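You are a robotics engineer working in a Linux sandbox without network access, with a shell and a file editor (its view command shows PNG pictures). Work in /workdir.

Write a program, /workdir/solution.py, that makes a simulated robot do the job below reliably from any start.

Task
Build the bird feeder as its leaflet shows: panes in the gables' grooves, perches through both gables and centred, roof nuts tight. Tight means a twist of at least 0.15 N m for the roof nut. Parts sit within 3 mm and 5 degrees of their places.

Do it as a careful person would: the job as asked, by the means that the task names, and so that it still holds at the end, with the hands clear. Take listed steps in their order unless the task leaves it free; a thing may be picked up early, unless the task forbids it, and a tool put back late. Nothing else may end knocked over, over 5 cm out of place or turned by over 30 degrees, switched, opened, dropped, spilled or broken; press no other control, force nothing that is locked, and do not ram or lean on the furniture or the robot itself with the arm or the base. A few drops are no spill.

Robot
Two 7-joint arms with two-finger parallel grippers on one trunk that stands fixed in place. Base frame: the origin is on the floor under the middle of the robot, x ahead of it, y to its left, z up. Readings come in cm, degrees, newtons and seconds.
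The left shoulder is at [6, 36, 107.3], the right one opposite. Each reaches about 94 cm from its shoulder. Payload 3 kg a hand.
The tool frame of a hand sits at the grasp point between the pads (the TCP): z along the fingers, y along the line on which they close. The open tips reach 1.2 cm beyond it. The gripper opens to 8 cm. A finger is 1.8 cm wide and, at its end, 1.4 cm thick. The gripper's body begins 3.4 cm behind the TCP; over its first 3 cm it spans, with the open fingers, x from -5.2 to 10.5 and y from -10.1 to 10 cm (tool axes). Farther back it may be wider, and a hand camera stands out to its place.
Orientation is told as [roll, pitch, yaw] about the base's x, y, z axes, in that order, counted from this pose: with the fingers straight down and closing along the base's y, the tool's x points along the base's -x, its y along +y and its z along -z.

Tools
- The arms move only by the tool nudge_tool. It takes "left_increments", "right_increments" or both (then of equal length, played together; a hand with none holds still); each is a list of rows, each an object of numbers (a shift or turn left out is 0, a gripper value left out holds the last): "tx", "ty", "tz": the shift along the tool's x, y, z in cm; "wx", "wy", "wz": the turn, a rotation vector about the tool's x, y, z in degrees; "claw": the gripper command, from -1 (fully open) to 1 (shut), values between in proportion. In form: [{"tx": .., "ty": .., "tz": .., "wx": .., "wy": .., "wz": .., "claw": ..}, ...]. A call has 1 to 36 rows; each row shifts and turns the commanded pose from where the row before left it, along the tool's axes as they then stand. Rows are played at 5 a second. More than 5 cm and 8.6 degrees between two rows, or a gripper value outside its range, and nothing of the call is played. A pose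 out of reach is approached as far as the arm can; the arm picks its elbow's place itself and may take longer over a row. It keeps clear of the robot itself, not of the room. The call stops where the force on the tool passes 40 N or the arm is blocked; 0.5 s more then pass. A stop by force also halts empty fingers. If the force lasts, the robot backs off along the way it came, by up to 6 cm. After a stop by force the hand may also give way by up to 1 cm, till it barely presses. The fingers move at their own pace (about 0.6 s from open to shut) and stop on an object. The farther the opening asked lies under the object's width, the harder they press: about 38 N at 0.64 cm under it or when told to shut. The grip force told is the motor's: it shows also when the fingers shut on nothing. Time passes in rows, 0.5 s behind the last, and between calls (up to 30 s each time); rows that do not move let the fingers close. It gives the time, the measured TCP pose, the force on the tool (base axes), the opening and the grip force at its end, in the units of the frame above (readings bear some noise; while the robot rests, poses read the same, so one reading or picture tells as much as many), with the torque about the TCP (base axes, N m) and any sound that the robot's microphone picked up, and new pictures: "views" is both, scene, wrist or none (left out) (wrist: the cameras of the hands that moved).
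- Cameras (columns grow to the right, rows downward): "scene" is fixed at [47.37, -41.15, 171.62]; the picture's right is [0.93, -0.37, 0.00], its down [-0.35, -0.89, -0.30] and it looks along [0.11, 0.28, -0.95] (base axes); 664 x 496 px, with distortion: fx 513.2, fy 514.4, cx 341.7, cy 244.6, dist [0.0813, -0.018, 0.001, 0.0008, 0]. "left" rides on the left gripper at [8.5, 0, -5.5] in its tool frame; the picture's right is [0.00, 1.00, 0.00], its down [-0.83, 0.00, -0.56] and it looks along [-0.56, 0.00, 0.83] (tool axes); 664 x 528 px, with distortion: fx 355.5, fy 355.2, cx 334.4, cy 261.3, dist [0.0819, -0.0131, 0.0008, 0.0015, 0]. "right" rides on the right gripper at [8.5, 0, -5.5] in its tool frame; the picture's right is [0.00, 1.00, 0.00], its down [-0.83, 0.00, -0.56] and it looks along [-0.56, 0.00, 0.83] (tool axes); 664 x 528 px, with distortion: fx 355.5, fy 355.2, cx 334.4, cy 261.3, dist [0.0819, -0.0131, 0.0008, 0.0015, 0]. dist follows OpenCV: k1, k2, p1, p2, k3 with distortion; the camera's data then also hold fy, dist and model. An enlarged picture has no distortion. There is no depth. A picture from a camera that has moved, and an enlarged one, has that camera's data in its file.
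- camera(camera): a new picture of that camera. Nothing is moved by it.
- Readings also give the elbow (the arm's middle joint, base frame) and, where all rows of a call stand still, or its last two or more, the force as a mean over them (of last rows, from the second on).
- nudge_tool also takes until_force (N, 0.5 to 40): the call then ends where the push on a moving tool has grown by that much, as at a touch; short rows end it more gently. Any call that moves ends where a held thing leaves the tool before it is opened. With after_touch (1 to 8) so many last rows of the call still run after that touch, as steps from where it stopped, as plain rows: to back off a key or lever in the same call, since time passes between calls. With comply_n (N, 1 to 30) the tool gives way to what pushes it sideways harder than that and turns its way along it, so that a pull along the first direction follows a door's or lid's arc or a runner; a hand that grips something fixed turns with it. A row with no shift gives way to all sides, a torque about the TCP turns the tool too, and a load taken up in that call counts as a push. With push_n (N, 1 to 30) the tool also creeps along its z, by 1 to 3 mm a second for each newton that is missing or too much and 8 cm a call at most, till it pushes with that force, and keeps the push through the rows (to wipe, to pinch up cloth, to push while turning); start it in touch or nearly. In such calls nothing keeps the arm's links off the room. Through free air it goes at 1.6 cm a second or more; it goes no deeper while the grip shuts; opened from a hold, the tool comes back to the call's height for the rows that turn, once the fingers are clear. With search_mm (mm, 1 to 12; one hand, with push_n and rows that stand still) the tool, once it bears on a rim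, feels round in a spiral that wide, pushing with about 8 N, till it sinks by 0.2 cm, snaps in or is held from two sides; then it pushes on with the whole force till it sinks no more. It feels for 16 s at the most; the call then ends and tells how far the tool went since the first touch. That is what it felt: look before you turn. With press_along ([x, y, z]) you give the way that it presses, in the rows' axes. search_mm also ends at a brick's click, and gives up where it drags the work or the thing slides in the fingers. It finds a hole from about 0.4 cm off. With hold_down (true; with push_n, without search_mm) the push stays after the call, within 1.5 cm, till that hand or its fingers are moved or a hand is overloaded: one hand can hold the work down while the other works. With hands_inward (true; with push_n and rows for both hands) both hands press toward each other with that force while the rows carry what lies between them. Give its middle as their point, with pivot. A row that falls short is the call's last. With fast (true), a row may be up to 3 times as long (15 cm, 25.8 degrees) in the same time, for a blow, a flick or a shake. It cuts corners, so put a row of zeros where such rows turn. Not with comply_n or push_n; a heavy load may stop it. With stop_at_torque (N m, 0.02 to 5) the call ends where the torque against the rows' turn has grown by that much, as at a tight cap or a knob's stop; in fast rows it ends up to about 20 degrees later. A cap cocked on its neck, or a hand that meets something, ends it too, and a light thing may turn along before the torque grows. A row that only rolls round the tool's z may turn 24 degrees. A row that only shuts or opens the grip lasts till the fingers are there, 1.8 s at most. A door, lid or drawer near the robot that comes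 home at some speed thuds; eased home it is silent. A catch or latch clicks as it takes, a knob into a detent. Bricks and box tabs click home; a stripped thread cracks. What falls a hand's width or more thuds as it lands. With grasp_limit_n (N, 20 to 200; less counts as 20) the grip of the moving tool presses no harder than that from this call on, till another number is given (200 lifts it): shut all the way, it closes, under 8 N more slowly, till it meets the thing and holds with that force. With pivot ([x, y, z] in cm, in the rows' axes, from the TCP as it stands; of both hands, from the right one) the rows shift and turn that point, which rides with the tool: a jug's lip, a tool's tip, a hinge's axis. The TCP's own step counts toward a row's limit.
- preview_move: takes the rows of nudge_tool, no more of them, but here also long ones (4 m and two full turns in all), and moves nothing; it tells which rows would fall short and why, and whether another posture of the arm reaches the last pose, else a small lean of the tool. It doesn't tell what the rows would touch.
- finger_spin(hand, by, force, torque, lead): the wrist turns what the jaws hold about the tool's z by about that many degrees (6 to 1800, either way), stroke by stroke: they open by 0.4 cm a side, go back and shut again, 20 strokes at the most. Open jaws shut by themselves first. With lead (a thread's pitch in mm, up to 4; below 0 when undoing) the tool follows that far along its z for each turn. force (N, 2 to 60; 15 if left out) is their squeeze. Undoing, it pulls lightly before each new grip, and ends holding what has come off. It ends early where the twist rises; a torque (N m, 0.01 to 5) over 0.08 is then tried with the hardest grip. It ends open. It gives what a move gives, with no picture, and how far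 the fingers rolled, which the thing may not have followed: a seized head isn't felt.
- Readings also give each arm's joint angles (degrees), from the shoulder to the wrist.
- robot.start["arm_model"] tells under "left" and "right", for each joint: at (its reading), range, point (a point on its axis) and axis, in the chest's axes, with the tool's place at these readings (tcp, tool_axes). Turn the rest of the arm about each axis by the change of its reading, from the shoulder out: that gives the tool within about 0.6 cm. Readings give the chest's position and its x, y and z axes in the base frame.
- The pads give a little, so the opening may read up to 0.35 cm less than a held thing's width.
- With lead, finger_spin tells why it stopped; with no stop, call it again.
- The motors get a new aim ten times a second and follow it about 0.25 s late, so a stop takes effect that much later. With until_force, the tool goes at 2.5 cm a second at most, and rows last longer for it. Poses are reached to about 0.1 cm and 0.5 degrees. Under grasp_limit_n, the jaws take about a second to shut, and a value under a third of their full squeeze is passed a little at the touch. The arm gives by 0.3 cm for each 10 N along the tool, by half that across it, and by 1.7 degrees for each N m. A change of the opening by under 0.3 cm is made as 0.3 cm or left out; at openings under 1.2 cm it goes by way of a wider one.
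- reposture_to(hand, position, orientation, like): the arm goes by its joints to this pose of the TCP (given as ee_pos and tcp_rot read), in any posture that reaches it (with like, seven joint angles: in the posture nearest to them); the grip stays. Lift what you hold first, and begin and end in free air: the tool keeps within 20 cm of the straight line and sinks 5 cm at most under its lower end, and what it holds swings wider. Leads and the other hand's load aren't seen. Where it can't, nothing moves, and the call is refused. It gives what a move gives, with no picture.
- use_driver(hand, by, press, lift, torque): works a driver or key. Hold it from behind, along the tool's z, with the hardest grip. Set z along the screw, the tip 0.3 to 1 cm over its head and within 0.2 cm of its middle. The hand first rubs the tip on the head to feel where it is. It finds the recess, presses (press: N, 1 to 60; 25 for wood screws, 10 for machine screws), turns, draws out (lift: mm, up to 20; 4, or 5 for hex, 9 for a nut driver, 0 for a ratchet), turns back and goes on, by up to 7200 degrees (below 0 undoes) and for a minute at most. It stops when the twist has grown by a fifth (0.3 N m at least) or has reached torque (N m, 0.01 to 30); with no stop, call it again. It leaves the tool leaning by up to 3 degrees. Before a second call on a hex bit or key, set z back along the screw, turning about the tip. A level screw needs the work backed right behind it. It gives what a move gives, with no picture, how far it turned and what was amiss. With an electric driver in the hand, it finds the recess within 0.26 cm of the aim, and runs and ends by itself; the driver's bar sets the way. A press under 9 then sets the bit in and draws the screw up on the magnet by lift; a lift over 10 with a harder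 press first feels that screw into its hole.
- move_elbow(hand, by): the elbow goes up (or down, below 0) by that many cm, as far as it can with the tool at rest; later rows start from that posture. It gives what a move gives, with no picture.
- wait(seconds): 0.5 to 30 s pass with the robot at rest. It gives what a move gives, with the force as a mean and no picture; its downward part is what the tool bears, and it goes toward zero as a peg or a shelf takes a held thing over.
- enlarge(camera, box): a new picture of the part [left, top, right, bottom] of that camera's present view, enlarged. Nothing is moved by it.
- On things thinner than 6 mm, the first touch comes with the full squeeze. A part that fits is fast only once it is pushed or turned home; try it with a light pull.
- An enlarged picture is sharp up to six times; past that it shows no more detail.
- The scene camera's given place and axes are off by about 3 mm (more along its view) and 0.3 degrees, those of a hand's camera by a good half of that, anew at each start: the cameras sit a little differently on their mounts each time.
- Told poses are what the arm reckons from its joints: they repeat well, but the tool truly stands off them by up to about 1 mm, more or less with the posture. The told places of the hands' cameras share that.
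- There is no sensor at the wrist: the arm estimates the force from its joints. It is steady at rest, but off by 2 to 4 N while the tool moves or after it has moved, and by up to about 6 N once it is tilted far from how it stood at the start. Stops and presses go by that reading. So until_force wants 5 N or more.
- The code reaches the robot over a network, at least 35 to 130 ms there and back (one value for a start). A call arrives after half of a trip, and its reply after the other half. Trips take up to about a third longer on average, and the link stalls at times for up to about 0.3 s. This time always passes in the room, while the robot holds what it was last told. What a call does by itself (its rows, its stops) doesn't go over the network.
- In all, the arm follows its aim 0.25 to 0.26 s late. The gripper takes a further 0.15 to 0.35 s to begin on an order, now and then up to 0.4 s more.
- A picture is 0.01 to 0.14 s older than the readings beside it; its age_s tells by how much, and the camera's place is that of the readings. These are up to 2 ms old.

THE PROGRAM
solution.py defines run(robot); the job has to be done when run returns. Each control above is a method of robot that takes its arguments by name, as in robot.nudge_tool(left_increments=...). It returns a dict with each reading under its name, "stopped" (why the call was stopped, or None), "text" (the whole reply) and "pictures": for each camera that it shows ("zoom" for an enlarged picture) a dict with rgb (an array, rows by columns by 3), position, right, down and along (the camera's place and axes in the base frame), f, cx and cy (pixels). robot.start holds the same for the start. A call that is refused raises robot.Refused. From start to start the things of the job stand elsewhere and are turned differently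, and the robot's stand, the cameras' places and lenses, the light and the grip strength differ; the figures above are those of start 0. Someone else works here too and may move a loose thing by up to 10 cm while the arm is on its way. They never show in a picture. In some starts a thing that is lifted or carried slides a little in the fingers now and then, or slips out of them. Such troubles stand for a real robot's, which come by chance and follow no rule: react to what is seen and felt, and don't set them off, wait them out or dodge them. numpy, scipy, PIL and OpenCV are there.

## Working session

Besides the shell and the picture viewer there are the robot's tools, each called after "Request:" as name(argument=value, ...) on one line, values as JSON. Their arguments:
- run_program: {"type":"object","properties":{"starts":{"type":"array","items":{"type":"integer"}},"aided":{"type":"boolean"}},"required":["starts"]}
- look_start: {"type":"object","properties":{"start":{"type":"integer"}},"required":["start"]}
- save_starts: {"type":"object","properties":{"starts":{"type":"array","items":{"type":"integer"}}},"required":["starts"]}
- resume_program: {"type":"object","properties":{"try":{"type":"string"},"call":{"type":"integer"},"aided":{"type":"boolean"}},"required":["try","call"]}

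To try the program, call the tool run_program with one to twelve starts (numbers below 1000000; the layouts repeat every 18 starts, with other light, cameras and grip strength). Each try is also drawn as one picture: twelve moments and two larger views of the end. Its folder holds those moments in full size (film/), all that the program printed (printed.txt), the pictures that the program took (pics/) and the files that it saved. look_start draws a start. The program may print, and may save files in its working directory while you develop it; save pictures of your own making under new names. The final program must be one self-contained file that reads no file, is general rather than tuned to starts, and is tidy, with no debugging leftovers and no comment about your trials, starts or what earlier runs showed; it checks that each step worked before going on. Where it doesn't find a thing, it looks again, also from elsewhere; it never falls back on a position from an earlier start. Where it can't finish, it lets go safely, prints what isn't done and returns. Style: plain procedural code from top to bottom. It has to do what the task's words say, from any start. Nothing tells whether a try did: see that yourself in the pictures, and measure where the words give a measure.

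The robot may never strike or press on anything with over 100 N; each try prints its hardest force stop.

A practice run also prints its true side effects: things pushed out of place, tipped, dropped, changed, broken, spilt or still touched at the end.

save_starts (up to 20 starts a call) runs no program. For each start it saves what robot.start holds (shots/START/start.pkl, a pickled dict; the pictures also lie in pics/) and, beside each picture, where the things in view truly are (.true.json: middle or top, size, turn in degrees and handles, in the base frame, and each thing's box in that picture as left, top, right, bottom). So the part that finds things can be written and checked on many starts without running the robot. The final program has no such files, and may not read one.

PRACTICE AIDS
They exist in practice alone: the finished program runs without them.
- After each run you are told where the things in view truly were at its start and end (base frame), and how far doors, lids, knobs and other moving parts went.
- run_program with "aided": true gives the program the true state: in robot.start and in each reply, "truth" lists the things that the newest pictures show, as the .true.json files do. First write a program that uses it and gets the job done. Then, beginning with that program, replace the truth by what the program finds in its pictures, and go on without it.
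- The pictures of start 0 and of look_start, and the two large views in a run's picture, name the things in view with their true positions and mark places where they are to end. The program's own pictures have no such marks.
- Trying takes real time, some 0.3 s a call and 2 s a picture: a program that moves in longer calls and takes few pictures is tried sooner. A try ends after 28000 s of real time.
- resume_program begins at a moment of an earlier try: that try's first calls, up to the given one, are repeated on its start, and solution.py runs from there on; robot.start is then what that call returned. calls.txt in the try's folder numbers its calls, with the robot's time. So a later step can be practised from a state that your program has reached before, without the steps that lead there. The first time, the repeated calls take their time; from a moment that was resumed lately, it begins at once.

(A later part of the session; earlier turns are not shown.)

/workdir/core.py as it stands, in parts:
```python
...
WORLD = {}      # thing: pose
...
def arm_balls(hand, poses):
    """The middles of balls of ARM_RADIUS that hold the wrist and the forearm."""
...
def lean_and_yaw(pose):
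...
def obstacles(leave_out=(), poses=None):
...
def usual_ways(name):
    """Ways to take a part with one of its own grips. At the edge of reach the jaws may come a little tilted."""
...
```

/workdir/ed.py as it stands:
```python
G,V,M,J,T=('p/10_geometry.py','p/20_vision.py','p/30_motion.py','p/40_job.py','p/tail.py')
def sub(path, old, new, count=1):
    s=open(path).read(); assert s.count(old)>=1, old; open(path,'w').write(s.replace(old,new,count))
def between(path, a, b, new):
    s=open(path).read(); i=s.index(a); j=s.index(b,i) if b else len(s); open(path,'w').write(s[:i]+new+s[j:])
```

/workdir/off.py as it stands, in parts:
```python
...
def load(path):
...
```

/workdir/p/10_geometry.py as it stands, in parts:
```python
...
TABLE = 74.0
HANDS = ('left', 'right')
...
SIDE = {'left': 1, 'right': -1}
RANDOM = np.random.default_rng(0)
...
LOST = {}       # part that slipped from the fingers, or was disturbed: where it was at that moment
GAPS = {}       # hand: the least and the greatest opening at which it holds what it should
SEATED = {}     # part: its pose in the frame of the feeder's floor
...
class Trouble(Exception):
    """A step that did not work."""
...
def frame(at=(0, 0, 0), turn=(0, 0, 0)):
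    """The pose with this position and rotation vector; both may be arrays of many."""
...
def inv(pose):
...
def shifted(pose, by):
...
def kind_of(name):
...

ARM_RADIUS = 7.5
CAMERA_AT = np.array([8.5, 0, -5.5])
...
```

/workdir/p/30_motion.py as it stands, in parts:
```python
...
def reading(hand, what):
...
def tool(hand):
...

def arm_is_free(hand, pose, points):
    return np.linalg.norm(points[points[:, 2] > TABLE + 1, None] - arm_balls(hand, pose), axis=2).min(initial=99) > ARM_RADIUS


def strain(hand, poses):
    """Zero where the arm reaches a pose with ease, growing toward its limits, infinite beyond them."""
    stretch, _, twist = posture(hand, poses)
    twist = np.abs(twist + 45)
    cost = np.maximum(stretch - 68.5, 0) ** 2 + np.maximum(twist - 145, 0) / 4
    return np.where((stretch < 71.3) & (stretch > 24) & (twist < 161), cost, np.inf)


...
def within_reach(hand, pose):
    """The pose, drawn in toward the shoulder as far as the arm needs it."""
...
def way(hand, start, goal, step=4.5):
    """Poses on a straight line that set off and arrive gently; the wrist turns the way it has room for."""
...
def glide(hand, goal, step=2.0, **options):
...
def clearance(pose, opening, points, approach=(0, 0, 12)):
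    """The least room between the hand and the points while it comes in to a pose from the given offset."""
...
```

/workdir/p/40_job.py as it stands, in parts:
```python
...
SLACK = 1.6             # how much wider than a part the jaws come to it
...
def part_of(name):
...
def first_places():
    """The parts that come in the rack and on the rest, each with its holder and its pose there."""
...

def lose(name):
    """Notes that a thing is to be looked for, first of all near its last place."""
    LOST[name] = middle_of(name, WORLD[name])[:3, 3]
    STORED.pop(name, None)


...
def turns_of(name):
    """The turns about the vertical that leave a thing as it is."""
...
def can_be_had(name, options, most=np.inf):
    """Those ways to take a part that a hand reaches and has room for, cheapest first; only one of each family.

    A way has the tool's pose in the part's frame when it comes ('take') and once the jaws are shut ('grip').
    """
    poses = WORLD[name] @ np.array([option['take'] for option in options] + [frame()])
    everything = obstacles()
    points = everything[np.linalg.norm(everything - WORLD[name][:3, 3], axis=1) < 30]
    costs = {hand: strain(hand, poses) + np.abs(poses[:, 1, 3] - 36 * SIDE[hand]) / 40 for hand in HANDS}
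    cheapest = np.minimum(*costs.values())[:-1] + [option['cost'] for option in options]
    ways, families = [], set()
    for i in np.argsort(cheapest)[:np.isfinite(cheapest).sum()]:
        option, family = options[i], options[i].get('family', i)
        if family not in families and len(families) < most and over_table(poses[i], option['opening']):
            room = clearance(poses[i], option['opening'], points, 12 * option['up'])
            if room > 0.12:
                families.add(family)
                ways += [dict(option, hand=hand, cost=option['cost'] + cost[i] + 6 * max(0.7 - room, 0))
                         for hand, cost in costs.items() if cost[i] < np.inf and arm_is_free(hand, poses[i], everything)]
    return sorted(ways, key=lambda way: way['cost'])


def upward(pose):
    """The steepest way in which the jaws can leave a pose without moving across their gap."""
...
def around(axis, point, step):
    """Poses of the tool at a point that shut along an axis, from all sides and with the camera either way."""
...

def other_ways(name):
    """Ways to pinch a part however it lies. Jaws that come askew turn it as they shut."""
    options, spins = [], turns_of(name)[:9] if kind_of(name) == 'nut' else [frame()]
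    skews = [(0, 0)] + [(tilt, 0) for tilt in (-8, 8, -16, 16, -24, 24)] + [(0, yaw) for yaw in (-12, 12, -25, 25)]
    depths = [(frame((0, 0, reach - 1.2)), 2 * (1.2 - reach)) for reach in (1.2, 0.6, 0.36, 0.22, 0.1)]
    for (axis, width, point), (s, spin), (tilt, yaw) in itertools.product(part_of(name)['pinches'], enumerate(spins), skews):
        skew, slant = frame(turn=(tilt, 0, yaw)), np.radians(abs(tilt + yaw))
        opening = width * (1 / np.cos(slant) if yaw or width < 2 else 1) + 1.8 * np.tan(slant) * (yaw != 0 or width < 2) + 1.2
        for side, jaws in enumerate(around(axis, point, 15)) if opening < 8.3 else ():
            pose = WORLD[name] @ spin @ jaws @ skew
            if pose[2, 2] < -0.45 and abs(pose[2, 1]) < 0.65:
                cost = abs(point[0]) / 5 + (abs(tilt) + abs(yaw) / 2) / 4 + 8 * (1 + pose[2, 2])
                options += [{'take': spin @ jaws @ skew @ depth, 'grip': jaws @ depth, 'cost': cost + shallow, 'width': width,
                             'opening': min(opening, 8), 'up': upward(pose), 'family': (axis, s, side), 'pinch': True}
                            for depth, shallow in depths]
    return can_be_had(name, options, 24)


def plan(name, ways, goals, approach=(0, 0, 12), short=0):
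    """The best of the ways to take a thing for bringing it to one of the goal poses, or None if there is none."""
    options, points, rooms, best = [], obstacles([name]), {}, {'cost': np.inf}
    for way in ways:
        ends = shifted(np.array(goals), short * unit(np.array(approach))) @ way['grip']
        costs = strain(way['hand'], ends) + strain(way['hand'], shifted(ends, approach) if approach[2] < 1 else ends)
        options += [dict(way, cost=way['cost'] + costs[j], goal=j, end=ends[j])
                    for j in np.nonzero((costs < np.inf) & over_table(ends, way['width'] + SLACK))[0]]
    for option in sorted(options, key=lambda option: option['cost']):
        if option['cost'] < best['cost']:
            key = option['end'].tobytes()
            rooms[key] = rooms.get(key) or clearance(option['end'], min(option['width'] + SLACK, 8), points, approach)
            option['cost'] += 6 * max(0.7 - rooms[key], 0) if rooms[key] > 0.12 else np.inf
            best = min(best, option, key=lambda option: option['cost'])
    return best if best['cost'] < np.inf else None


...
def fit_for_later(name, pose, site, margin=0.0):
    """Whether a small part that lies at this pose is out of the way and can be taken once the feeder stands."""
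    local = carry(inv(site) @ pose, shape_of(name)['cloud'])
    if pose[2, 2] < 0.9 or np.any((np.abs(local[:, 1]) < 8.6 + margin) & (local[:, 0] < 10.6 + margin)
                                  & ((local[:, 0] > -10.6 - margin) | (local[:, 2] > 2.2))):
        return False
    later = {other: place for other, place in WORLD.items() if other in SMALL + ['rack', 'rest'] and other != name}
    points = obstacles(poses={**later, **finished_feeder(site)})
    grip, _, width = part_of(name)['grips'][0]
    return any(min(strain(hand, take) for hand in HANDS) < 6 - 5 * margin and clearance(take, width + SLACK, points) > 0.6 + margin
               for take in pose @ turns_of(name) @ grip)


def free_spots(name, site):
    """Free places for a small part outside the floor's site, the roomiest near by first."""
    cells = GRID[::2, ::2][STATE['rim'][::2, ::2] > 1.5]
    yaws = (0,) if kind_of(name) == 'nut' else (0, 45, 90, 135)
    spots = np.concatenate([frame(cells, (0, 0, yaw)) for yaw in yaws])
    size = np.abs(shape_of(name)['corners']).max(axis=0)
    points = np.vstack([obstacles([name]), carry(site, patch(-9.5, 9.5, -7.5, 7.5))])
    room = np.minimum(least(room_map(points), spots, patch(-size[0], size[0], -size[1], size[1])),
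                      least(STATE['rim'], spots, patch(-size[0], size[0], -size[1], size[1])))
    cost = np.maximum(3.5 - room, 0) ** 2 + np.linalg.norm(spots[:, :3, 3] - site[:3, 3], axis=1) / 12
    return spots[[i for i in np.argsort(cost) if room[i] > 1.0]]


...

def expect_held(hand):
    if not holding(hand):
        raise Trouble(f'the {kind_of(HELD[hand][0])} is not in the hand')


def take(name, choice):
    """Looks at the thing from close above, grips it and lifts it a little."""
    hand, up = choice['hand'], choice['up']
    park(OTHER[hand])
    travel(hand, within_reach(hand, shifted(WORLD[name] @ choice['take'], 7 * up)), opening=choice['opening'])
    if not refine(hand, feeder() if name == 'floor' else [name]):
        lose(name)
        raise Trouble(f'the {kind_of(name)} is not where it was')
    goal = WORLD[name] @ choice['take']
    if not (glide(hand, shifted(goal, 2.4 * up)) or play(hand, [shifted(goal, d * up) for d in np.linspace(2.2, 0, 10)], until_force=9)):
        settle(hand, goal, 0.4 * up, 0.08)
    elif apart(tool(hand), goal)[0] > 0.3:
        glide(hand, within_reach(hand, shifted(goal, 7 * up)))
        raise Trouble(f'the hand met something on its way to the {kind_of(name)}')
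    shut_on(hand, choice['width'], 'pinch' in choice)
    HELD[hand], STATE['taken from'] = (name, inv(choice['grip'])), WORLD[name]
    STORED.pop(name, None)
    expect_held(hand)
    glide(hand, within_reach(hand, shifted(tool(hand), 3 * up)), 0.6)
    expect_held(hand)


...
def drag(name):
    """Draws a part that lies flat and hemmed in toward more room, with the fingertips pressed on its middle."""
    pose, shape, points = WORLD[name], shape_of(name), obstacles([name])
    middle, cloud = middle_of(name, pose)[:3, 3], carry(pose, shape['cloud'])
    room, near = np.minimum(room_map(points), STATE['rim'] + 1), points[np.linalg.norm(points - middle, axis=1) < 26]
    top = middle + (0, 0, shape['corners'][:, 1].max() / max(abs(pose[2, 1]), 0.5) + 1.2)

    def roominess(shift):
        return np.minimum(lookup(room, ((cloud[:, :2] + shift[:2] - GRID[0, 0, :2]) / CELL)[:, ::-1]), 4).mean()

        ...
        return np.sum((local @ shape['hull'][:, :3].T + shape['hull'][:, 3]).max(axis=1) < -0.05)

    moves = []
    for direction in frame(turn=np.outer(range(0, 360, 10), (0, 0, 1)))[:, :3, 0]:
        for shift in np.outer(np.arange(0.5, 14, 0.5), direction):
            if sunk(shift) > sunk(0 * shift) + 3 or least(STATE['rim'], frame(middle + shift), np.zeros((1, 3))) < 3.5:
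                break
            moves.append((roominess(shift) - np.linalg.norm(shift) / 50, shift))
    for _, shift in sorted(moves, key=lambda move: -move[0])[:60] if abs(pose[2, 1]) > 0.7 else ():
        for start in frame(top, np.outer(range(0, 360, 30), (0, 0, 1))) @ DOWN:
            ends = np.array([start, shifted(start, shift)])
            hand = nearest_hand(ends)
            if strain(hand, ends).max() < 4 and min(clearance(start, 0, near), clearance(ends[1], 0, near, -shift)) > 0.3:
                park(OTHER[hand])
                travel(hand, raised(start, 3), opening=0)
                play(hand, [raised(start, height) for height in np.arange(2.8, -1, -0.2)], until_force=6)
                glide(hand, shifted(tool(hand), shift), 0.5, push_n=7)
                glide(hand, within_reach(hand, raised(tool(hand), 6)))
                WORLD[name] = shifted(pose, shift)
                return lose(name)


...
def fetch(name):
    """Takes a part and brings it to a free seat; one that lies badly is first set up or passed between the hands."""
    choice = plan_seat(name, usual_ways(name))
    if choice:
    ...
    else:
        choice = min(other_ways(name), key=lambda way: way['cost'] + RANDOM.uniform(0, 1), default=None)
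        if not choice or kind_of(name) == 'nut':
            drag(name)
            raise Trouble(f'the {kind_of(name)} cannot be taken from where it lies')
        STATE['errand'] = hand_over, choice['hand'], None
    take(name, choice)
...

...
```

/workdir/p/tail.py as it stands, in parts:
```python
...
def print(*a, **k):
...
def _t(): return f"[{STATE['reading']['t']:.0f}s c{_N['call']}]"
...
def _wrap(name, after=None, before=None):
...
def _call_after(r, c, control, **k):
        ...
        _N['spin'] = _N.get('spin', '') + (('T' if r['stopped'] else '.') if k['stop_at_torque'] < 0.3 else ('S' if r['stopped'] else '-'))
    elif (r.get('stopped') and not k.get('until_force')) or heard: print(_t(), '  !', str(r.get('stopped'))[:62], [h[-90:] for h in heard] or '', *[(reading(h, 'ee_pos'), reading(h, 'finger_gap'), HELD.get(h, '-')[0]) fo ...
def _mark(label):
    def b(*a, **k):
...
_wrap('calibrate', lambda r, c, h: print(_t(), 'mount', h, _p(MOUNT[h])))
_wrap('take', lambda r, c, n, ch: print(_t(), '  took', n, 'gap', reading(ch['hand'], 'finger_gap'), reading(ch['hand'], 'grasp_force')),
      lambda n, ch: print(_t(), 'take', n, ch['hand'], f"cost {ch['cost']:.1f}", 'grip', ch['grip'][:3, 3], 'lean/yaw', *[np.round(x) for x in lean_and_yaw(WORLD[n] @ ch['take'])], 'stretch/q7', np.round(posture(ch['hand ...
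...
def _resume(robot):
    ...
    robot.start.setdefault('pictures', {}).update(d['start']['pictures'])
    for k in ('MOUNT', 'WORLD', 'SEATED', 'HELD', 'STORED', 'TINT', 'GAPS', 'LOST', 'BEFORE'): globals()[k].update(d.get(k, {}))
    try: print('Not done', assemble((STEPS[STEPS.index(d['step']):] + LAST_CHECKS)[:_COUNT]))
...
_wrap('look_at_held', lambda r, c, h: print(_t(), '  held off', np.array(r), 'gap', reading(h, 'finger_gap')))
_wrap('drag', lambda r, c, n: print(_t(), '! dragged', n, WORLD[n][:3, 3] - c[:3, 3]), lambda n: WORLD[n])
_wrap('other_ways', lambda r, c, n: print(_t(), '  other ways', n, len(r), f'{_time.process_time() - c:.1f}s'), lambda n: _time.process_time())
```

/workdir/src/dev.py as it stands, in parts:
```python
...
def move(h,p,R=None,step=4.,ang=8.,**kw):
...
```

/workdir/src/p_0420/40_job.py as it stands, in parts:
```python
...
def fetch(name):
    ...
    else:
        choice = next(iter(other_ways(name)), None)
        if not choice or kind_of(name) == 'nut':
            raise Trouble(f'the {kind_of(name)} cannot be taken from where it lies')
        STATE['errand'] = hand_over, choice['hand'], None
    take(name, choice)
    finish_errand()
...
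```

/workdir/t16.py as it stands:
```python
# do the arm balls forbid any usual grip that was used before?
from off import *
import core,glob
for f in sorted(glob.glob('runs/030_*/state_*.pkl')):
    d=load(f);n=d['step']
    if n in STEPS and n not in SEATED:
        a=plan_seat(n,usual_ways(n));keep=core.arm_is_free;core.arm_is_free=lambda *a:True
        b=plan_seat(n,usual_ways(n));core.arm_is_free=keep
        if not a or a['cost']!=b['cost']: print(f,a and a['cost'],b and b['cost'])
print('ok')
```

View /workdir/pics/v.jpg

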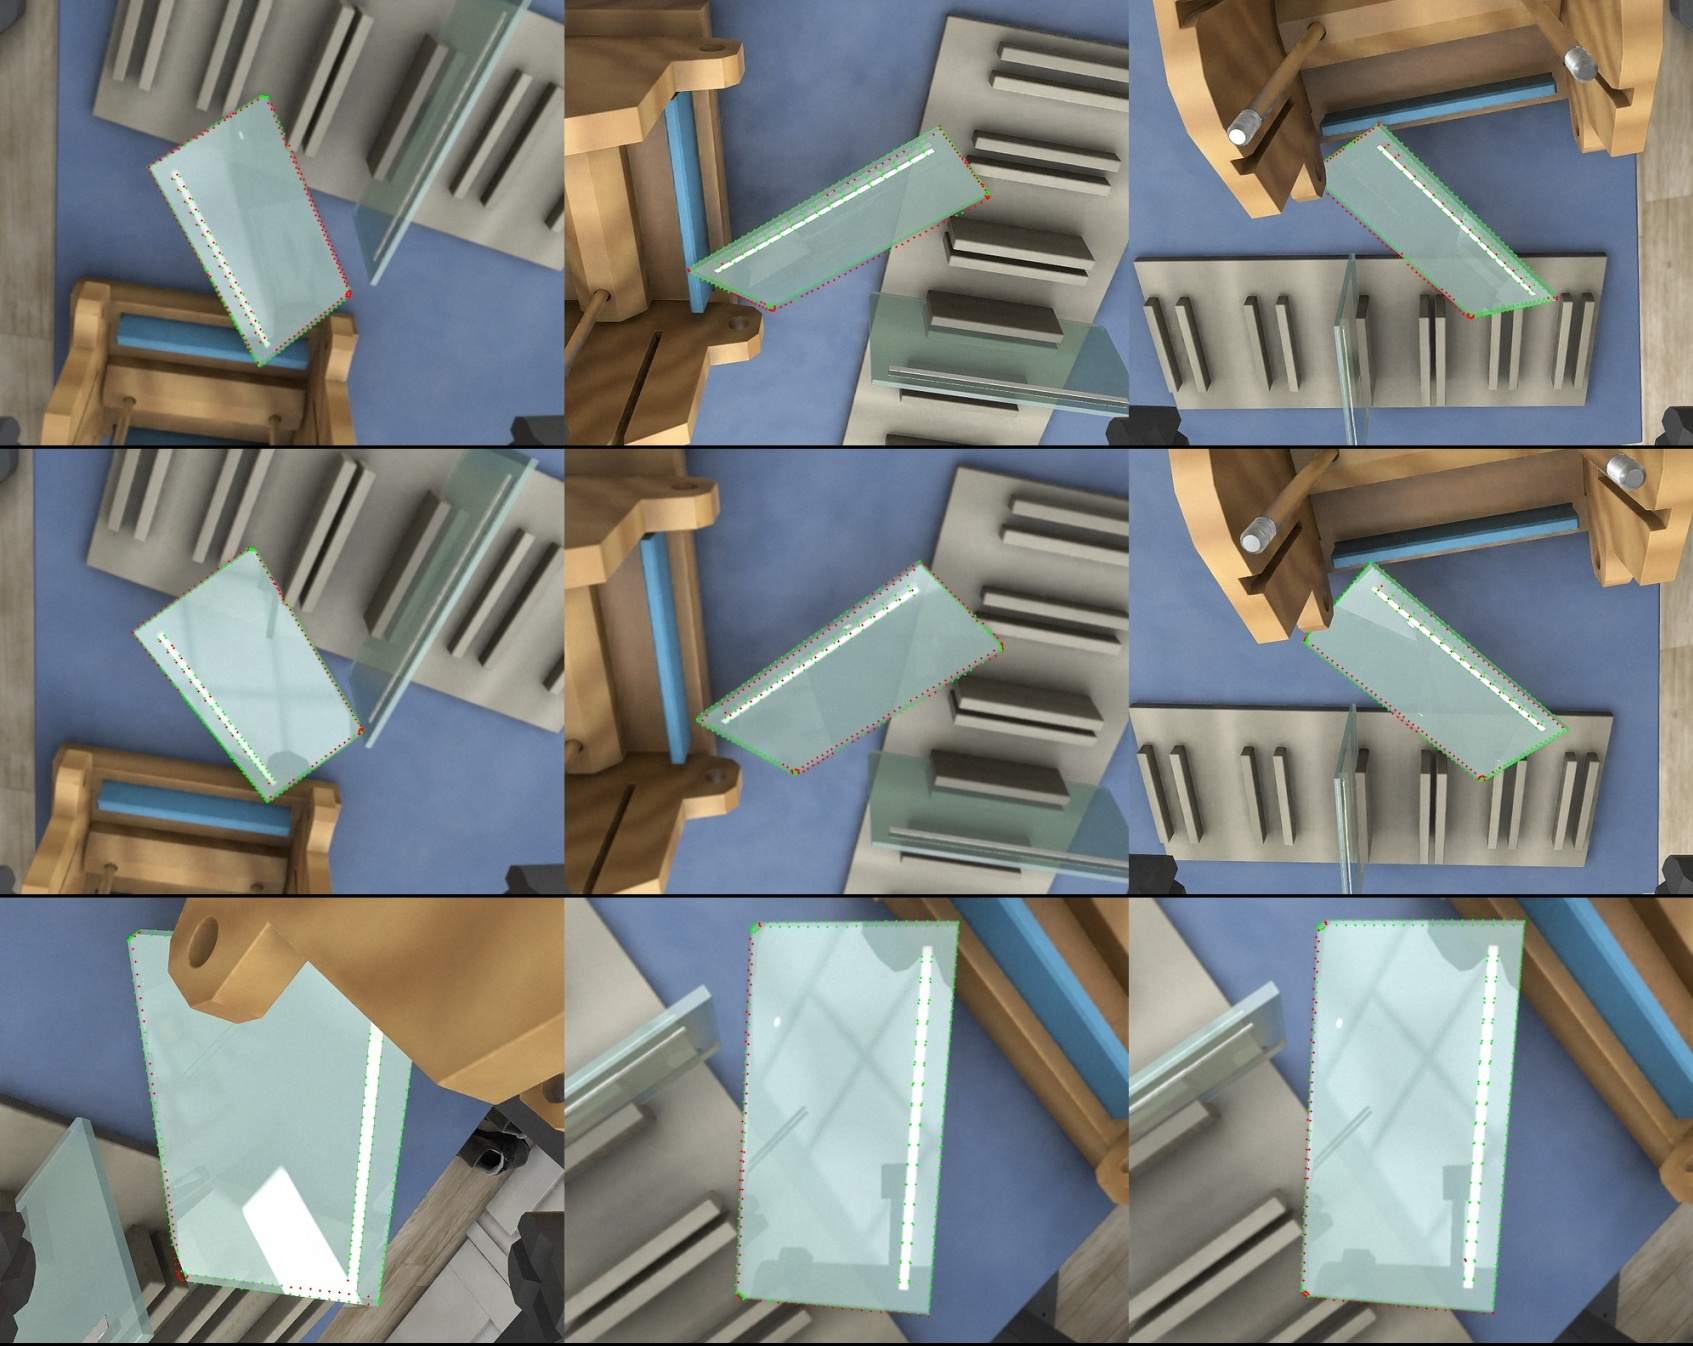

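```bash
cd /workdir && cat > t17.py <<'E'
from off import *
import core
d=load('runs/030_start72/state_nut1.pkl');n='nut 1'
keep=core.arm_is_free;core.arm_is_free=lambda *a:True
w=usual_ways(n);pts=obstacles()
print(WORLD[n][:3,3],len(w),len([x for x in w if keep(x['hand'],WORLD[n]@x['take'],pts)]))
for x in w[:30:3]:
    P=WORLD[n]@x['take'];b=arm_balls(x['hand'],P);D=np.linalg.norm(pts[:,None]-b,axis=2);i,j=np.unravel_index(D.argmin(),D.shape)
    print(x['hand'],round(x['cost'],1),round(lean_and_yaw(P)[1]),D.min(),j,b[j],pts[i])
E
python t17.py
```

```text
[ 75.09 -12.02  74.  ] 3 0
right 0.6 160 7.439607391590423 1 [64.48 -8.29 96.94] [ 59.53 -11.61  92.48]
```

```bash
cd /workdir && python - <<'E'
from ed import *
sub(G,"ARM_RADIUS = 7.5","ARM_RADIUS = 6.5")
between(M,"def arm_is_free","def strain",'''def arm_room(hand, pose, points):
    return np.linalg.norm(points[points[:, 2] > TABLE + 1, None] - arm_balls(hand, pose), axis=2).min(initial=99) - ARM_RADIUS


''')
sub(J,"arm_is_free(hand, poses[i], everything)]","arm_room(hand, poses[i], everything) > 0]")
between(J,"    return any(min(strain(hand, take)","\n\ndef free_spots",'''    return any(strain(hand, take) < 6 - 5 * margin and arm_room(hand, take, points) > 0.5 + margin
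               and clearance(take, width + SLACK, points) > 0.6 + margin for take in pose @ turns_of(name) @ grip for hand in HANDS)
''')
between(J,"def other_ways","def plan(",'''def other_ways(name):
    """Ways to pinch a part however it lies. Jaws that come askew turn it as they shut, unless they hold it by its rim."""
    options, spins = [], turns_of(name)[:9] if kind_of(name) == 'nut' else [frame()]
    skews = [(0, 0)] + [(tilt, 0) for tilt in (-8, 8, -16, 16, -24, 24)] + [(0, yaw) for yaw in (-12, 12, -25, 25)]
    for (axis, width, point), (s, spin), (tilt, yaw) in itertools.product(part_of(name)['pinches'], enumerate(spins), skews):
        skew, slant, by_rim = frame(turn=(tilt, 0, yaw)), np.radians(abs(tilt + yaw)), width > 2.5 and tilt != 0
        opening = 1.2 + (width if by_rim else width / np.cos(slant) + 1.8 * np.tan(slant))
        depths = [(frame((0, 0, reach - 1.2 + by_rim * width / 2 * np.sin(slant))), 2 * (1.2 - reach))
                  for reach in (1.2, 0.6, 0.36, 0.22, 0.1) if reach + by_rim * width * np.sin(slant) < 2]
        for side, jaws in enumerate(around(axis, point, 15)) if opening < 8.3 else ():
            pose = WORLD[name] @ spin @ jaws @ skew
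            if pose[2, 2] < -0.45 and abs(pose[2, 1]) < 0.65:
                cost = abs(point[0]) / 5 + (abs(tilt) + abs(yaw) / 2) / 4 + 8 * (1 + pose[2, 2])
                options += [{'take': spin @ jaws @ skew @ depth, 'grip': jaws @ skew @ depth if by_rim else jaws @ depth,
                             'cost': cost + shallow, 'width': width, 'opening': min(opening, 8), 'up': upward(pose),
                             'family': (axis, s, side), 'pinch': True} for depth, shallow in depths]
    return can_be_had(name, options, 24)


''')
sub(J,'''    costs = {hand: strain(hand, poses) + np.abs(poses[:, 1, 3] - 36 * SIDE[hand]) / 40 for hand in HANDS}
''','''    failed = sum(3 * (np.linalg.norm((poses - pose)[:, :3, 1:] * (3, 3, 1), axis=(1, 2)) < 1.5) for pose in MISSED.get(name, ()))
    costs = {hand: strain(hand, poses) + np.abs(poses[:, 1, 3] - 36 * SIDE[hand]) / 40 + failed for hand in HANDS}
''')
sub(G,"GAPS = {} ","MISSED = {}     # part: the poses of the tool at which it could not be gripped\nGAPS = {} ")
sub(J,'''    goal = WORLD[name] @ choice['take']
    if not (glide(hand, shifted(goal, 2.4 * up))''','''    goal = WORLD[name] @ choice['take']
    MISSED.setdefault(name, []).append(goal)
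    if not (glide(hand, shifted(goal, 2.4 * up))''')
sub(J,'''    expect_held(hand)
    glide(hand, within_reach(hand, shifted(tool(hand), 3 * up)), 0.6)
''','''    expect_held(hand)
    MISSED[name].pop()
    glide(hand, within_reach(hand, shifted(tool(hand), 3 * up)), 0.6)
''')
sub(J,'''        choice = min(other_ways(name), key=lambda way: way['cost'] + RANDOM.uniform(0, 1), default=None)
        if not choice or kind_of(name) == 'nut':
            drag(name)
            raise''','''        choice = next(iter(other_ways(name)), None)
        if (not choice or choice['cost'] > 9) and drag(name):
            raise Trouble(f'the {kind_of(name)} had to be drawn out first')
        if not choice or kind_of(name) == 'nut':
            raise''')
sub(J,'''    """Draws a part that lies flat and hemmed in toward more room, with the fingertips pressed on its middle."""''',
'''    """Draws a flat part that is hemmed in toward more room, with the fingertips on its middle; tells whether it did."""''')
sub(J,'''    for _, shift in sorted(moves, key=lambda move: -move[0])[:60] if abs(pose[2, 1]) > 0.7 else ():
''','''    moves = [move for move in moves if move[0] > roominess(np.zeros(3)) + 0.2 and abs(pose[2, 1]) > 0.7 and name in first_places()]
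    for _, shift in sorted(moves, key=lambda move: -move[0])[:60]:
''')
sub(J,'''                return lose(name)
''','''                lose(name)
                return True
    return False
''')
sub(T,"print(_t(), '! dragged', n,","print(_t(), '! dragged', r, n,")
sub(T,"'GAPS', 'LOST', 'BEFORE'): globals","'GAPS', 'LOST', 'BEFORE', 'MISSED'): globals")
sub(T,"    elif (r.get('stopped') and not k.get('until_force'))","""    elif r.get('stopped') and k.get('until_force') == 9:
        h = 'left' if 'left_increments' in k else 'right'; g = [m[-1] for m in MISSED.values() if m]
        print(_t(), '  ! touch', reading(h, 'ee_pos'), 'F', reading(h, 'force'), 'M', reading(h, 'wrist_torque'), [(inv(x) @ tool(h))[:3, 3] for x in g])
    elif (r.get('stopped') and not k.get('until_force'))""")
sub(T,"_wrap('take', lambda r, c, n, ch:","_wrap('shut_on', lambda r, c, h, *a: r or print(_t(), '  ! shut', reading(h, 'finger_gap'), GAPS[h]))\n_wrap('take', lambda r, c, n, ch:")
E
sed -i 's/arm_is_free=lambda \*a:True/arm_room=lambda *a:9/; s/arm_is_free/arm_room/g' t16.py
cat > xd.py <<'E'
_DROP = {'pane 2': 0.8}
_COUNT = 2
E
ls runs/033_start72/state*; python mk.py runs/033_start72/state_slip372.pkl xd.py; python t16.py
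```

```text
runs/033_start72/state_fence1.pkl
runs/033_start72/state_fence2.pkl
runs/033_start72/state_gable1.pkl
runs/033_start72/state_gable2.pkl
runs/033_start72/state_pane1.pkl
runs/033_start72/state_slip113.pkl
runs/033_start72/state_slip185.pkl
runs/033_start72/state_slip276.pkl
runs/033_start72/state_slip325.pkl
runs/033_start72/state_slip373.pkl
runs/033_start72/state_slip391.pkl
okTraceback (most recent call last):
  File "/workdir/mk.py", line 9, in <module>
    d=pickle.load(open(a,'rb'));st=pickle.load(open('/workdir/shots/0/start.pkl','rb'))
                  ~~~~^^^^^^^^
FileNotFoundError: [Errno 2] No such file or directory: 'runs/033_start72/state_slip372.pkl'
```

```bash
cd /workdir && python mk.py runs/033_start72/state_slip373.pkl xd.py; ls -la solution.py
```

```text
resume at call 373 pane 1
1835 lines
-rw-r--r-- 1 agent agent 30014182 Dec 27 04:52 solution.py
```

Request:
resume_program(try="033_start72", call=373)

```text
start 72: the program ran to its end; ended at 1898 s after 257 calls; force stops 1, the hardest at 40 N; side effects: none; picture: runs/034_start72/film.png
truly, at the start (base frame, cm): feeder floor middle [70.9, -15.2, 82.3], turned -81.0 degrees; gable middle [71.0, 6.6, 80.6], turned -10.0 degrees; seed fence middle [52.5, 9.7, 76.2], turned -100.0 degrees; window pane middle [61.1, 8.2, 78.1], turned -100.0 degrees; perch middle [54.4, -39.7, 75.6], turned -90.0 degrees; gable middle [76.9, 5.6, 80.6], turned -10.0 degrees; seed fence middle [56.7, 9.0, 76.2], turned -100.0 degrees; window pane middle [65.6, 7.5, 78.1], turned -100.0 degrees; perch middle [58.6, -39.7, 75.6], turned -90.0 degrees; seed ramp middle [64.4, -38.2, 75.0], turned -80.0 degrees; roof middle [76.4, -40.2, 76.6], turned -91.0 degrees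; hanger bar middle [60.9, -18.6, 76.0], turned -85.0 degrees; roof nut middle [51.1, -21.2, 74.9], turned 27.0 degrees; roof nut middle [56.5, -25.8, 74.9], turned 74.0 degrees; dowel rest middle [56.5, -39.7, 74.8], turned -90.0 degrees; board rack middle [64.7, 7.6, 75.5], turned -100.0 degrees
truly, at the end (base frame, cm): feeder floor middle [64.4, 6.0, 82.3], turned 15.0 degrees; gable middle [70.7, 8.8, 81.6], turned 15.0 degrees; seed fence middle [65.6, 1.6, 76.4], turned 15.0 degrees; window pane middle [69.9, -6.1, 74.1], turned 80.0 degrees; perch middle [54.4, -39.7, 75.6], turned -90.0 degrees; gable middle [57.5, 5.5, 81.6], turned -165.0 degrees; seed fence middle [63.3, 10.5, 76.4], turned 15.0 degrees; window pane middle [66.9, -8.6, 74.4], turned 28.0 degrees; perch middle [58.6, -39.7, 75.6], turned -90.0 degrees; seed ramp middle [64.5, 6.1, 77.0], turned -165.0 degrees; roof middle [76.4, -40.2, 76.6], turned -91.0 degrees; hanger bar middle [75.1, -27.1, 76.0], turned -180.0 degrees; roof nut middle [64.9, -26.0, 74.9], turned 97.0 degrees; roof nut middle [56.7, -26.0, 74.9], turned 75.0 degrees; apricot jam jar middle [58.5, -58.0, 77.3], turned -86.0 degrees; strawberry jam jar middle [58.5, -66.7, 77.3], turned -96.0 degrees
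] ! dragged True pane 1 [-2.95 -0.52  0.  ]
the pane had to be drawn out first; trying again
[1164s c403] FIND pane 1 [59.24  0.77] -> (array([61.88,  1.98]), -55)
[1192s c408]   ! touch [55.74, 4.75, 78.44] F [0.6, -0.1, -0.9] M [-0.06, -0.24, 0.08] [array([-0.46, -0.04, -1.46])]
the hand met something on its way to the pane; trying again
[1224s c418]   ! touch [55.55, 5.1, 78.3] F [0.7, 0.2, 1.5] M [-0.11, -0.06, 0.02] [array([ 0.8 ,  0.05, -1.35])]
the hand met something on its way to the pane; trying again
[1264s c428] ! dragged True pane 1 [-3.45 -0.61  0.  ]
the pane had to be drawn out first; trying again
[1313s c442] FIND pane 1 [58.52  1.36] -> (array([58.2 ,  2.12]), -44)
[1481s c498] ! DROP pane 2 row 20 of 32 at [58.65, -13.12, 98.38]
[1482s c499]   ! off goal left [ 57.99 -14.93  93.58] [-0. -0. -0.] -0.0 by [5.18 7.77] joints [46. 36. -4. 80.  3. 64. 34.] pred [ 64. -44.  44.]
the left hand was stopped on its way; trying again
[1519s c512] FIND pane 2 [65.73  7.79] -> (array([58.87, -7.83]), 89)
the pane does not go in; trying again
[1681s c565] FIND floor [ 57.84 -11.96] -> (array([56.56, -9.65]), -9)
the pane and the feeder are not where they should be; trying again
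[1711s c574] FIND floor [56.56 -9.65] -> (array([ 55.24, -11.53]), 3)
the pane and the feeder are not where they should be; trying again
[1741s c583] FIND floor [ 55.24 -11.53] -> (array([ 54.54, -13.37]), 13)
[1755s c585]   ! off goal left [ 54.9  -15.8   93.36] [ 0. -2.  0.] 13.0 by [0.69 0.84] joints [ 56.  37. -12.  86.   8.  58.  56.] pred [ 62. -47.  61.]
the left hand did not get to its goal; trying again
[1760s c586]   ! off goal left [ 60.   8. 114.] [ 0. 12.  0.] 0.0 by [0.64 0.74] joints [ 41.  16. -17.  87.   9.  88.  23.] pred [ 63. -26.  25.]
[1763s c589] FIND floor [ 54.54 -13.37] -> (array([ 54.01, -15.42]), 24)
the pane and the feeder are not where they should be; trying again
[1795s c599] FIND floor [ 54.01 -15.42] -> (array([ 53.38, -17.63]), 37)
the pane and the feeder are not where they should be; trying again
the pane and the feeder are not where they should be; trying again
[1851s c617] FIND floor [ 53.1  -17.93] -> (array([ 52.54, -20.48]), 44)
Not done ['pane 2']
[1880s c623]   ! stopped in row 36 (left hand): the force on the tool passed it  ([65.92, 7.96, 87.16], 1.5, 'pane 2')
[1880s c623]   ! off goal left [65.82  8.01 82.77] [-2.  0.  0.] -99.0 by [4.39 0.45] joints [ 25.  33.   0. 102.   2.  45. -76.] pred [ 57. -25. -76.]
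cpu 270 end [1898s c630]
```

```bash
cd /workdir && grep -v "^t:\|elbow\|  cand" runs/034_start72/log.txt | cut -c1-230 | head -90
```

```text
[1048s c373] == pane 1
[1054s c377]   best001 pane 1 share 0.66 [59.79 -0.41 76.48] z [-0.7  -0.45  0.55] y [-0.46 -0.3  -0.83] low 0.41 others [0.64 0.63 0.   0.36 0.   0.22 0.3  0.25 0.29]
[1087s c385]   best002 pane 1 share 0.70 [59.68 -0.36 76.61] z [-0.7  -0.46  0.55] y [-0.47 -0.29 -0.84] low 0.51 others [0.65 0.65 0.64]
[1087s c385]   best003 pane 1 share 0.65 [59.7  -0.34 76.64] z [-0.71 -0.46  0.53] y [-0.45 -0.28 -0.85] low 0.60 others [0.65 0.51 0.48]
[1087s c385] FIND pane 1 [61.14  8.28] -> (array([62.19,  1.29]), 123)
[1087s c385]   other ways pane 1 16 4.6s
[1116s c389] ! dragged True pane 1 [-2.95 -0.52  0.  ]
the pane had to be drawn out first; trying again
[1129s c395]   best004 pane 1 share 0.88 [59.08 -0.01 76.05] z [-0.82 -0.57  0.02] y [0.01 0.02 1.  ] low 1.80 others [0.87 0.85 0.34 0.29 0.31 0.27 0.24 0.26 0.22]
[1164s c403]   best005 pane 1 share 0.67 [59.01 -0.01 76.01] z [-0.82 -0.57  0.03] y [0.01 0.04 1.  ] low 1.61 others [0.68 0.68 0.67]
[1164s c403]   best006 pane 1 share 0.67 [59.   -0.01 76.  ] z [-0.82 -0.57  0.03] y [0.01 0.04 1.  ] low 1.60 others [0.67 0.53 0.53]
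[1164s c403] FIND pane 1 [59.24  0.77] -> (array([61.88,  1.98]), -55)
[1164s c403]   other ways pane 1 8 6.0s
[1164s c403] take pane 1 left cost 7.8 grip [-5.78  1.06  3.5 ] lean/yaw [-14.  -8.  -0.] -55.0 stretch/q7 [ 49.4 -75.1]
[1188s c406]   fit7 pane 1 q0.72 d[ 0.02 -0.    0.  ] [-0.02 -0.07  0.03] sway 0.00/0.01
[1192s c408]   ! touch [55.74, 4.75, 78.44] F [0.6, -0.1, -0.9] M [-0.06, -0.24, 0.08] [array([-0.46, -0.04, -1.46])]
the hand met something on its way to the pane; trying again
[1200s c413]   other ways pane 1 5 6.3s
[1200s c413] take pane 1 left cost 7.9 grip [-5.99  0.85  3.5 ] lean/yaw [-27. -17.  -0.] 125.0 stretch/q7 [53.6 30.2]
[1220s c416]   fit8 pane 1 q0.80 d[-0.1   0.15  0.03] [-0.01 -0.    0.06] sway 0.02/0.00
[1224s c418]   ! touch [55.55, 5.1, 78.3] F [0.7, 0.2, 1.5] M [-0.11, -0.06, 0.02] [array([ 0.8 ,  0.05, -1.35])]
the hand met something on its way to the pane; trying again
[1234s c423]   other ways pane 1 5 7.0s
[1264s c428] ! dragged True pane 1 [-3.45 -0.61  0.  ]
the pane had to be drawn out first; trying again
[1278s c434]   best009 pane 1 share 0.85 [55.83 -0.4  75.69] z [-0.7  -0.71  0.09] y [0.01 0.12 0.99] low 0.72 others [0.87 0.86 0.85 0.69 0.66 0.63 0.61 0.4  0.4 ]
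[1313s c442]   best010 pane 1 share 0.74 [55.76 -0.37 75.56] z [-0.7  -0.71  0.08] y [0.01 0.11 0.99] low 0.65 others [0.74 0.74 0.74]
[1313s c442]   best011 pane 1 share 0.74 [55.76 -0.37 75.56] z [-0.7  -0.71  0.08] y [0.01 0.11 0.99] low 0.64 others [0.74 0.59 0.59]
[1313s c442] FIND pane 1 [58.52  1.36] -> (array([58.2 ,  2.12]), -44)
[1313s c442]   other ways pane 1 8 5.0s
[1313s c442] take pane 1 left cost 6.3 grip [-1.8  1.1  3.5] lean/yaw [-6.  0.  0.] -44.0 stretch/q7 [ 50.9 -20.8]
[1338s c445]   fit12 pane 1 q0.65 d[ 0.02  0.   -0.02] [-0.01 -0.04  0.01] sway 0.01/0.00
[1346s c449]   took pane 1 gap 6.94 29.6
[1346s c449]   next grip right False [5.6 0.  3.5] [-1.  0. -0.] cost 0.0
[1346s c449]   meeting [80.5   0.   84.46] [(array([-45.,  -0.,  -0.]), -90, array([  66.,  -19., -110.])), (array([45., -0.,  0.]), 0, array([ 66.,  17., -18.]))]
[1356s c453]   best013 pane 1 share 0.78 [77.04  0.04 84.4 ] z [-1.   -0.01  0.  ] y [-0.01  0.71  0.71] low 5.61 others [0.78 0.78 0.79]
[1356s c453]   held off [0.09 0.42] gap 6.94
[1376s c459]   next grip left True [0.  0.  6.4] [ 0.  0. -1.] cost 0.0
[1376s c459]   meeting [77.    0.53 83.39] [(array([45., -0.,  0.]), -90, array([66., 19., 75.])), (array([-45.,  -0.,  -0.]), -90, array([  65.,  -16., -109.]))]
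[1384s c463]   best014 pane 1 share 0.86 [76.97  3.09 85.92] z [-0.    0.71  0.71] y [ 1.  0. -0.] low 4.92 others [0.72 0.71 0.7 ]
[1384s c463]   held off [0.13 0.23] gap 0.26
[1412s c473]   fit15 pane 1 q0.69 d[ 0.12 -0.01  0.07] [0.47 0.13 0.17] | floor q0.89 d[0.03 0.06 0.01] [ 0.09 -0.01 -0.  ] sway 0.00/0.01 0.10/0.10
[1412s c473]   fit16 pane 1 q0.69 d[ 0.12 -0.01  0.07] [0.51 0.12 0.19] | floor q0.89 d[0.03 0.05 0.01] [ 0.09 -0.01 -0.01] sway 0.00/0.01 0.09/0.10
[1428s c477]   slid: left 0.02 F [-0.5, 0.9, 4.7] off [ 0.06 -0.02  0.02] q [ 50.  42. -10.  92.   9.  48.  36.] pred 41
[1437s c482]   fit17 floor q0.71 d[-0.03  0.03 -0.  ] [ 0.05 -0.05  0.1 ] sway 0.08/0.10 0.11/0.09
[1437s c482]   fit18 pane 1 q0.84 d[-0.    0.    0.05] [-0.48  0.1   0.1 ] | floor q0.75 d[ 0.    0.01 -0.  ] [-0. -0. -0.] sway 0.09/0.11 0.09/0.06
[1437s c482]   seat pane 1 [-0.   -0.01  0.05] [-0.47  0.1   0.1 ]
[1437s c482] == pane 2
[1449s c486] take pane 2 left cost 0.7 grip [0.  0.  6.4] lean/yaw [0. 0. 0.] -99.0 stretch/q7 [ 57.6 -73.8]
[1462s c489]   fit19 pane 2 q0.77 d[-0.1   0.04  0.04] [-0.02 -0.09  0.24] sway 0.01/0.02
[1475s c496]   took pane 2 gap 0.26 30.1
[1481s c498] ! DROP pane 2 row 20 of 32 at [58.65, -13.12, 98.38]
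[1482s c499]   ! off goal left [ 57.99 -14.93  93.58] [-0. -0. -0.] -0.0 by [5.18 7.77] joints [46. 36. -4. 80.  3. 64. 34.] pred [ 64. -44.  44.]
the left hand was stopped on its way; trying again
[1490s c504]   best020 pane 2 share 0.54 [55.36 -8.   80.35] z [-1.    0.01 -0.  ] y [-0.   -0.95 -0.32] low 0.04 others [0.55 0.49 0.   0.36 0.34 0.24 0.25 0.27 0.23]
[1519s c512]   best021 pane 2 share 0.72 [55.37 -7.82 80.44] z [-1.    0.01 -0.  ] y [-0.01 -0.95 -0.31] low 0.11 others [0.72 0.7  0.55]
[1519s c512]   best022 pane 2 share 0.69 [55.37 -7.8  80.37] z [-1.    0.01 -0.  ] y [-0.01 -0.95 -0.31] low 0.04 others [0.68 0.51 0.5 ]
[1519s c512] FIND pane 2 [65.73  7.79] -> (array([58.87, -7.83]), 89)
[1519s c512]   other ways pane 2 15 20.2s
[1519s c512] take pane 2 right cost 6.9 grip [-6.18  0.    0.74] lean/yaw [18. 15.  0.] -178.0 stretch/q7 [  52.7 -180.2]
[1553s c514]   fit23 pane 2 q0.73 d[ 0.37 -0.35 -0.02] [-0.01 -0.    3.28] sway 0.00/0.00
[1565s c518]   took pane 2 gap 0.48 30.0
[1565s c518]   next grip left True [0.  0.  6.4] [ 0.  0. -1.] cost 0.0
[1565s c518]   meeting [76.72  0.22 84.05] [(array([53.,  5.,  0.]), 86, array([  67.,   15., -104.])), (array([-53.,   5.,   0.]), 94, array([ 67., -14.,  73.]))]
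[1579s c522]   best024 pane 2 share 0.62 [77.28  3.14 86.14] z [0.1  0.79 0.61] y [-0.99  0.03  0.12] low 4.97 others [0.55 0.51 0.5 ]
[1579s c522]   held off [0.11 2.36] gap 0.46
[1612s c532]   fit25 pane 2 q0.75 d[-0.24 -0.12 -0.19] [-0.1   1.69 -0.05] | floor q0.82 d[-0.15  0.48 -0.01] [0.03 0.   5.13] sway 0.03/0.03 0.12/0.13
[1612s c532]   fit26 pane 2 q0.75 d[-0.24 -0.16 -0.21] [0.48 1.65 0.05] | floor q0.82 d[-0.14  0.45 -0.01] [0.03 0.   5.12] sway 0.00/0.01 0.07/0.14
[1621s c537]   fit27 pane 2 q0.76 d[ 0.   -0.03 -0.02] [0.01 0.06 0.05] | floor q0.84 d[0.02 0.   0.02] [ 0.01 -0.02 -0.05] sway 0.01/0.02 0.11/0.11
[1621s c537]   fit28 pane 2 q0.64 d[ 0.   -0.03  0.07] [-1.5   0.01  0.4 ] | floor q0.83 d[ 0.02 -0.01  0.03] [ 0.02 -0.01 -0.06] sway 0.01/0.02 0.10/0.12
[1629s c539]   slid: left 7.17 F [0.2, -1.2, 1.4] off [ 0.08 -0.23  7.18] q [ 56.  40. -15.  84.  10.  55.  43.] pred 50
[1633s c543]   fit29 pane 2 q0.78 d[ 0.   -0.    0.01] [-0.08  0.   -0.01] | floor q0.84 d[ 0.01  0.   -0.01] [-0.01 -0.03 -0.02] sway 0.00/0.02 0.12/0.14
[1633s c543]   fit30 pane 2 q0.77 d[ 0.   -0.    0.01] [-0.11  0.   -0.01] | floor q0.85 d[ 0.01  0.   -0.01] [-0.01 -0.03 -0.02] sway 0.00/0.02 0.12/0.14
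[1642s c546]   slid: left 7.27 F [1.1, -1.1, -1.6] off [ 0.08 -0.12  7.28] q [ 56.  40. -15.  84.  10.  56.  44.] pred 50
[1646s c550]   fit31 pane 2 q0.77 d[-0.   -0.   -0.02] [-0.02 -0.06  0.01] | floor q0.83 d[ 0.   -0.01  0.02] [0.02 0.02 0.02] sway 0.01/0.02 0.08/0.16
[1646s c550]   fit32 pane 2 q0.77 d[-0.   -0.   -0.02] [-0.03 -0.07  0.  ] | floor q0.84 d[ 0.   -0.01  0.02] [0.02 0.02 0.02] sway 0.01/0.02 0.08/0.15
[1658s c554]   slid: left 7.16 F [1.1, -0.1, 1.1] off [ 0.03 -0.21  7.16] q [ 55.  40. -14.  84.  10.  55.  44.] pred 50
[1662s c558]   fit33 pane 2 q0.77 d[ 0.02 -0.    0.01] [-0.02  0.05 -0.01] | floor q0.84 d[-0.02 -0.   -0.  ] [ 0.   -0.    0.04] sway 0.00/0.02 0.08/0.12
[1662s c558]   fit34 pane 2 q0.76 d[ 0.01 -0.    0.02] [-0.05  0.05 -0.01] | floor q0.83 d[-0.01 -0.   -0.01] [-0.02 -0.01  0.03] sway 0.00/0.02 0.09/0.13
[1670s c560]   slid: left 7.11 F [1.7, -1.1, 1.2] off [ 0.05 -0.24  7.11] q [ 55.  40. -14.  84.   9.  56.  44.] pred 50
the pane does not go in; trying again
[1681s c565] FIND floor [ 57.84 -11.96] -> (array([56.56, -9.65]), -9)
[1698s c570]   fit35 pane 2 q0.49 d[ 0.33 -0.01 -0.04] [-0.32 10.76 -0.04] | floor q0.23 d[-0.95 -0.68 -0.07] [ 0.02 -0.01  5.94] sway 0.01/0.01 0.07/0.05
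[1698s c570]   fit36 pane 2 q0.73 d[ 0.02 -0.01 -0.17] [-0.22 15.85 -0.1 ] | floor q0.22 d[-0.99 -0.65  0.  ] [ 0.02 -0.08  6.62] sway 0.00/0.01 0.21/0.12
the pane and the feeder are not where they should be; trying again
[1711s c574] FIND floor [56.56 -9.65] -> (array([ 55.24, -11.53]), 3)
[1728s c579]   fit37 pane 2 q0.36 d[-0.25  0.01  0.97] [-0.12 -2.88  0.11] | floor q0.23 d[ 0.03 -1.35 -0.02] [-0.05 -0.05  2.72] sway 0.02/0.02 0.10/0.10
[1728s c579]   fit38 pane 2 q0.39 d[-0.43  0.23  1.37] [-0.61 -4.45 -0.51] | floor q0.26 d[-0.91 -1.2   0.08] [0.03 0.04 1.06] sway 0.04/0.01 0.16/0.09
the pane and the feeder are not where they should be; trying again
[1741s c583] FIND floor [ 55.24 -11.53] -> (array([ 54.54, -13.37]), 13)
```

View /workdir/runs/034_start72/film.png

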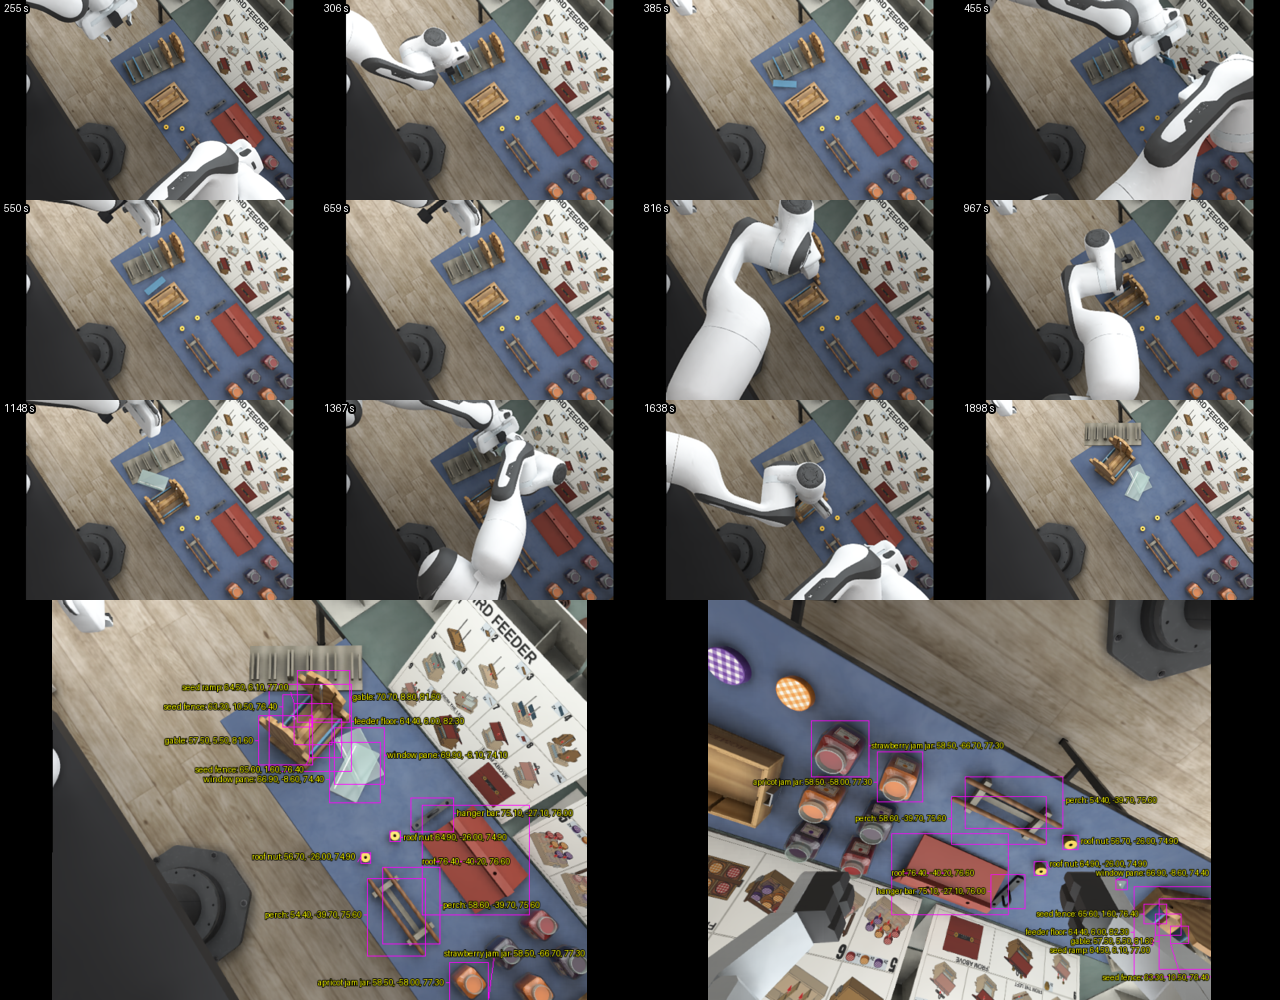

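```bash
cd /workdir && python - <<'E'
import cv2,numpy as np
r='runs/034_start72/'
a=cv2.imread(r+'best022.jpg');b=np.hstack([cv2.imread(r+'fit023.jpg'),cv2.imread(r+'best024.jpg')]);c=np.hstack([cv2.imread(r+'fit025.jpg'),cv2.imread(r+'fit018.jpg')[:,:664]])
cv2.imwrite('pics/v.jpg',cv2.resize(np.vstack([a,b,c]),None,fx=.8,fy=.8,interpolation=cv2.INTER_AREA))
E
```

```text
(no output)
```

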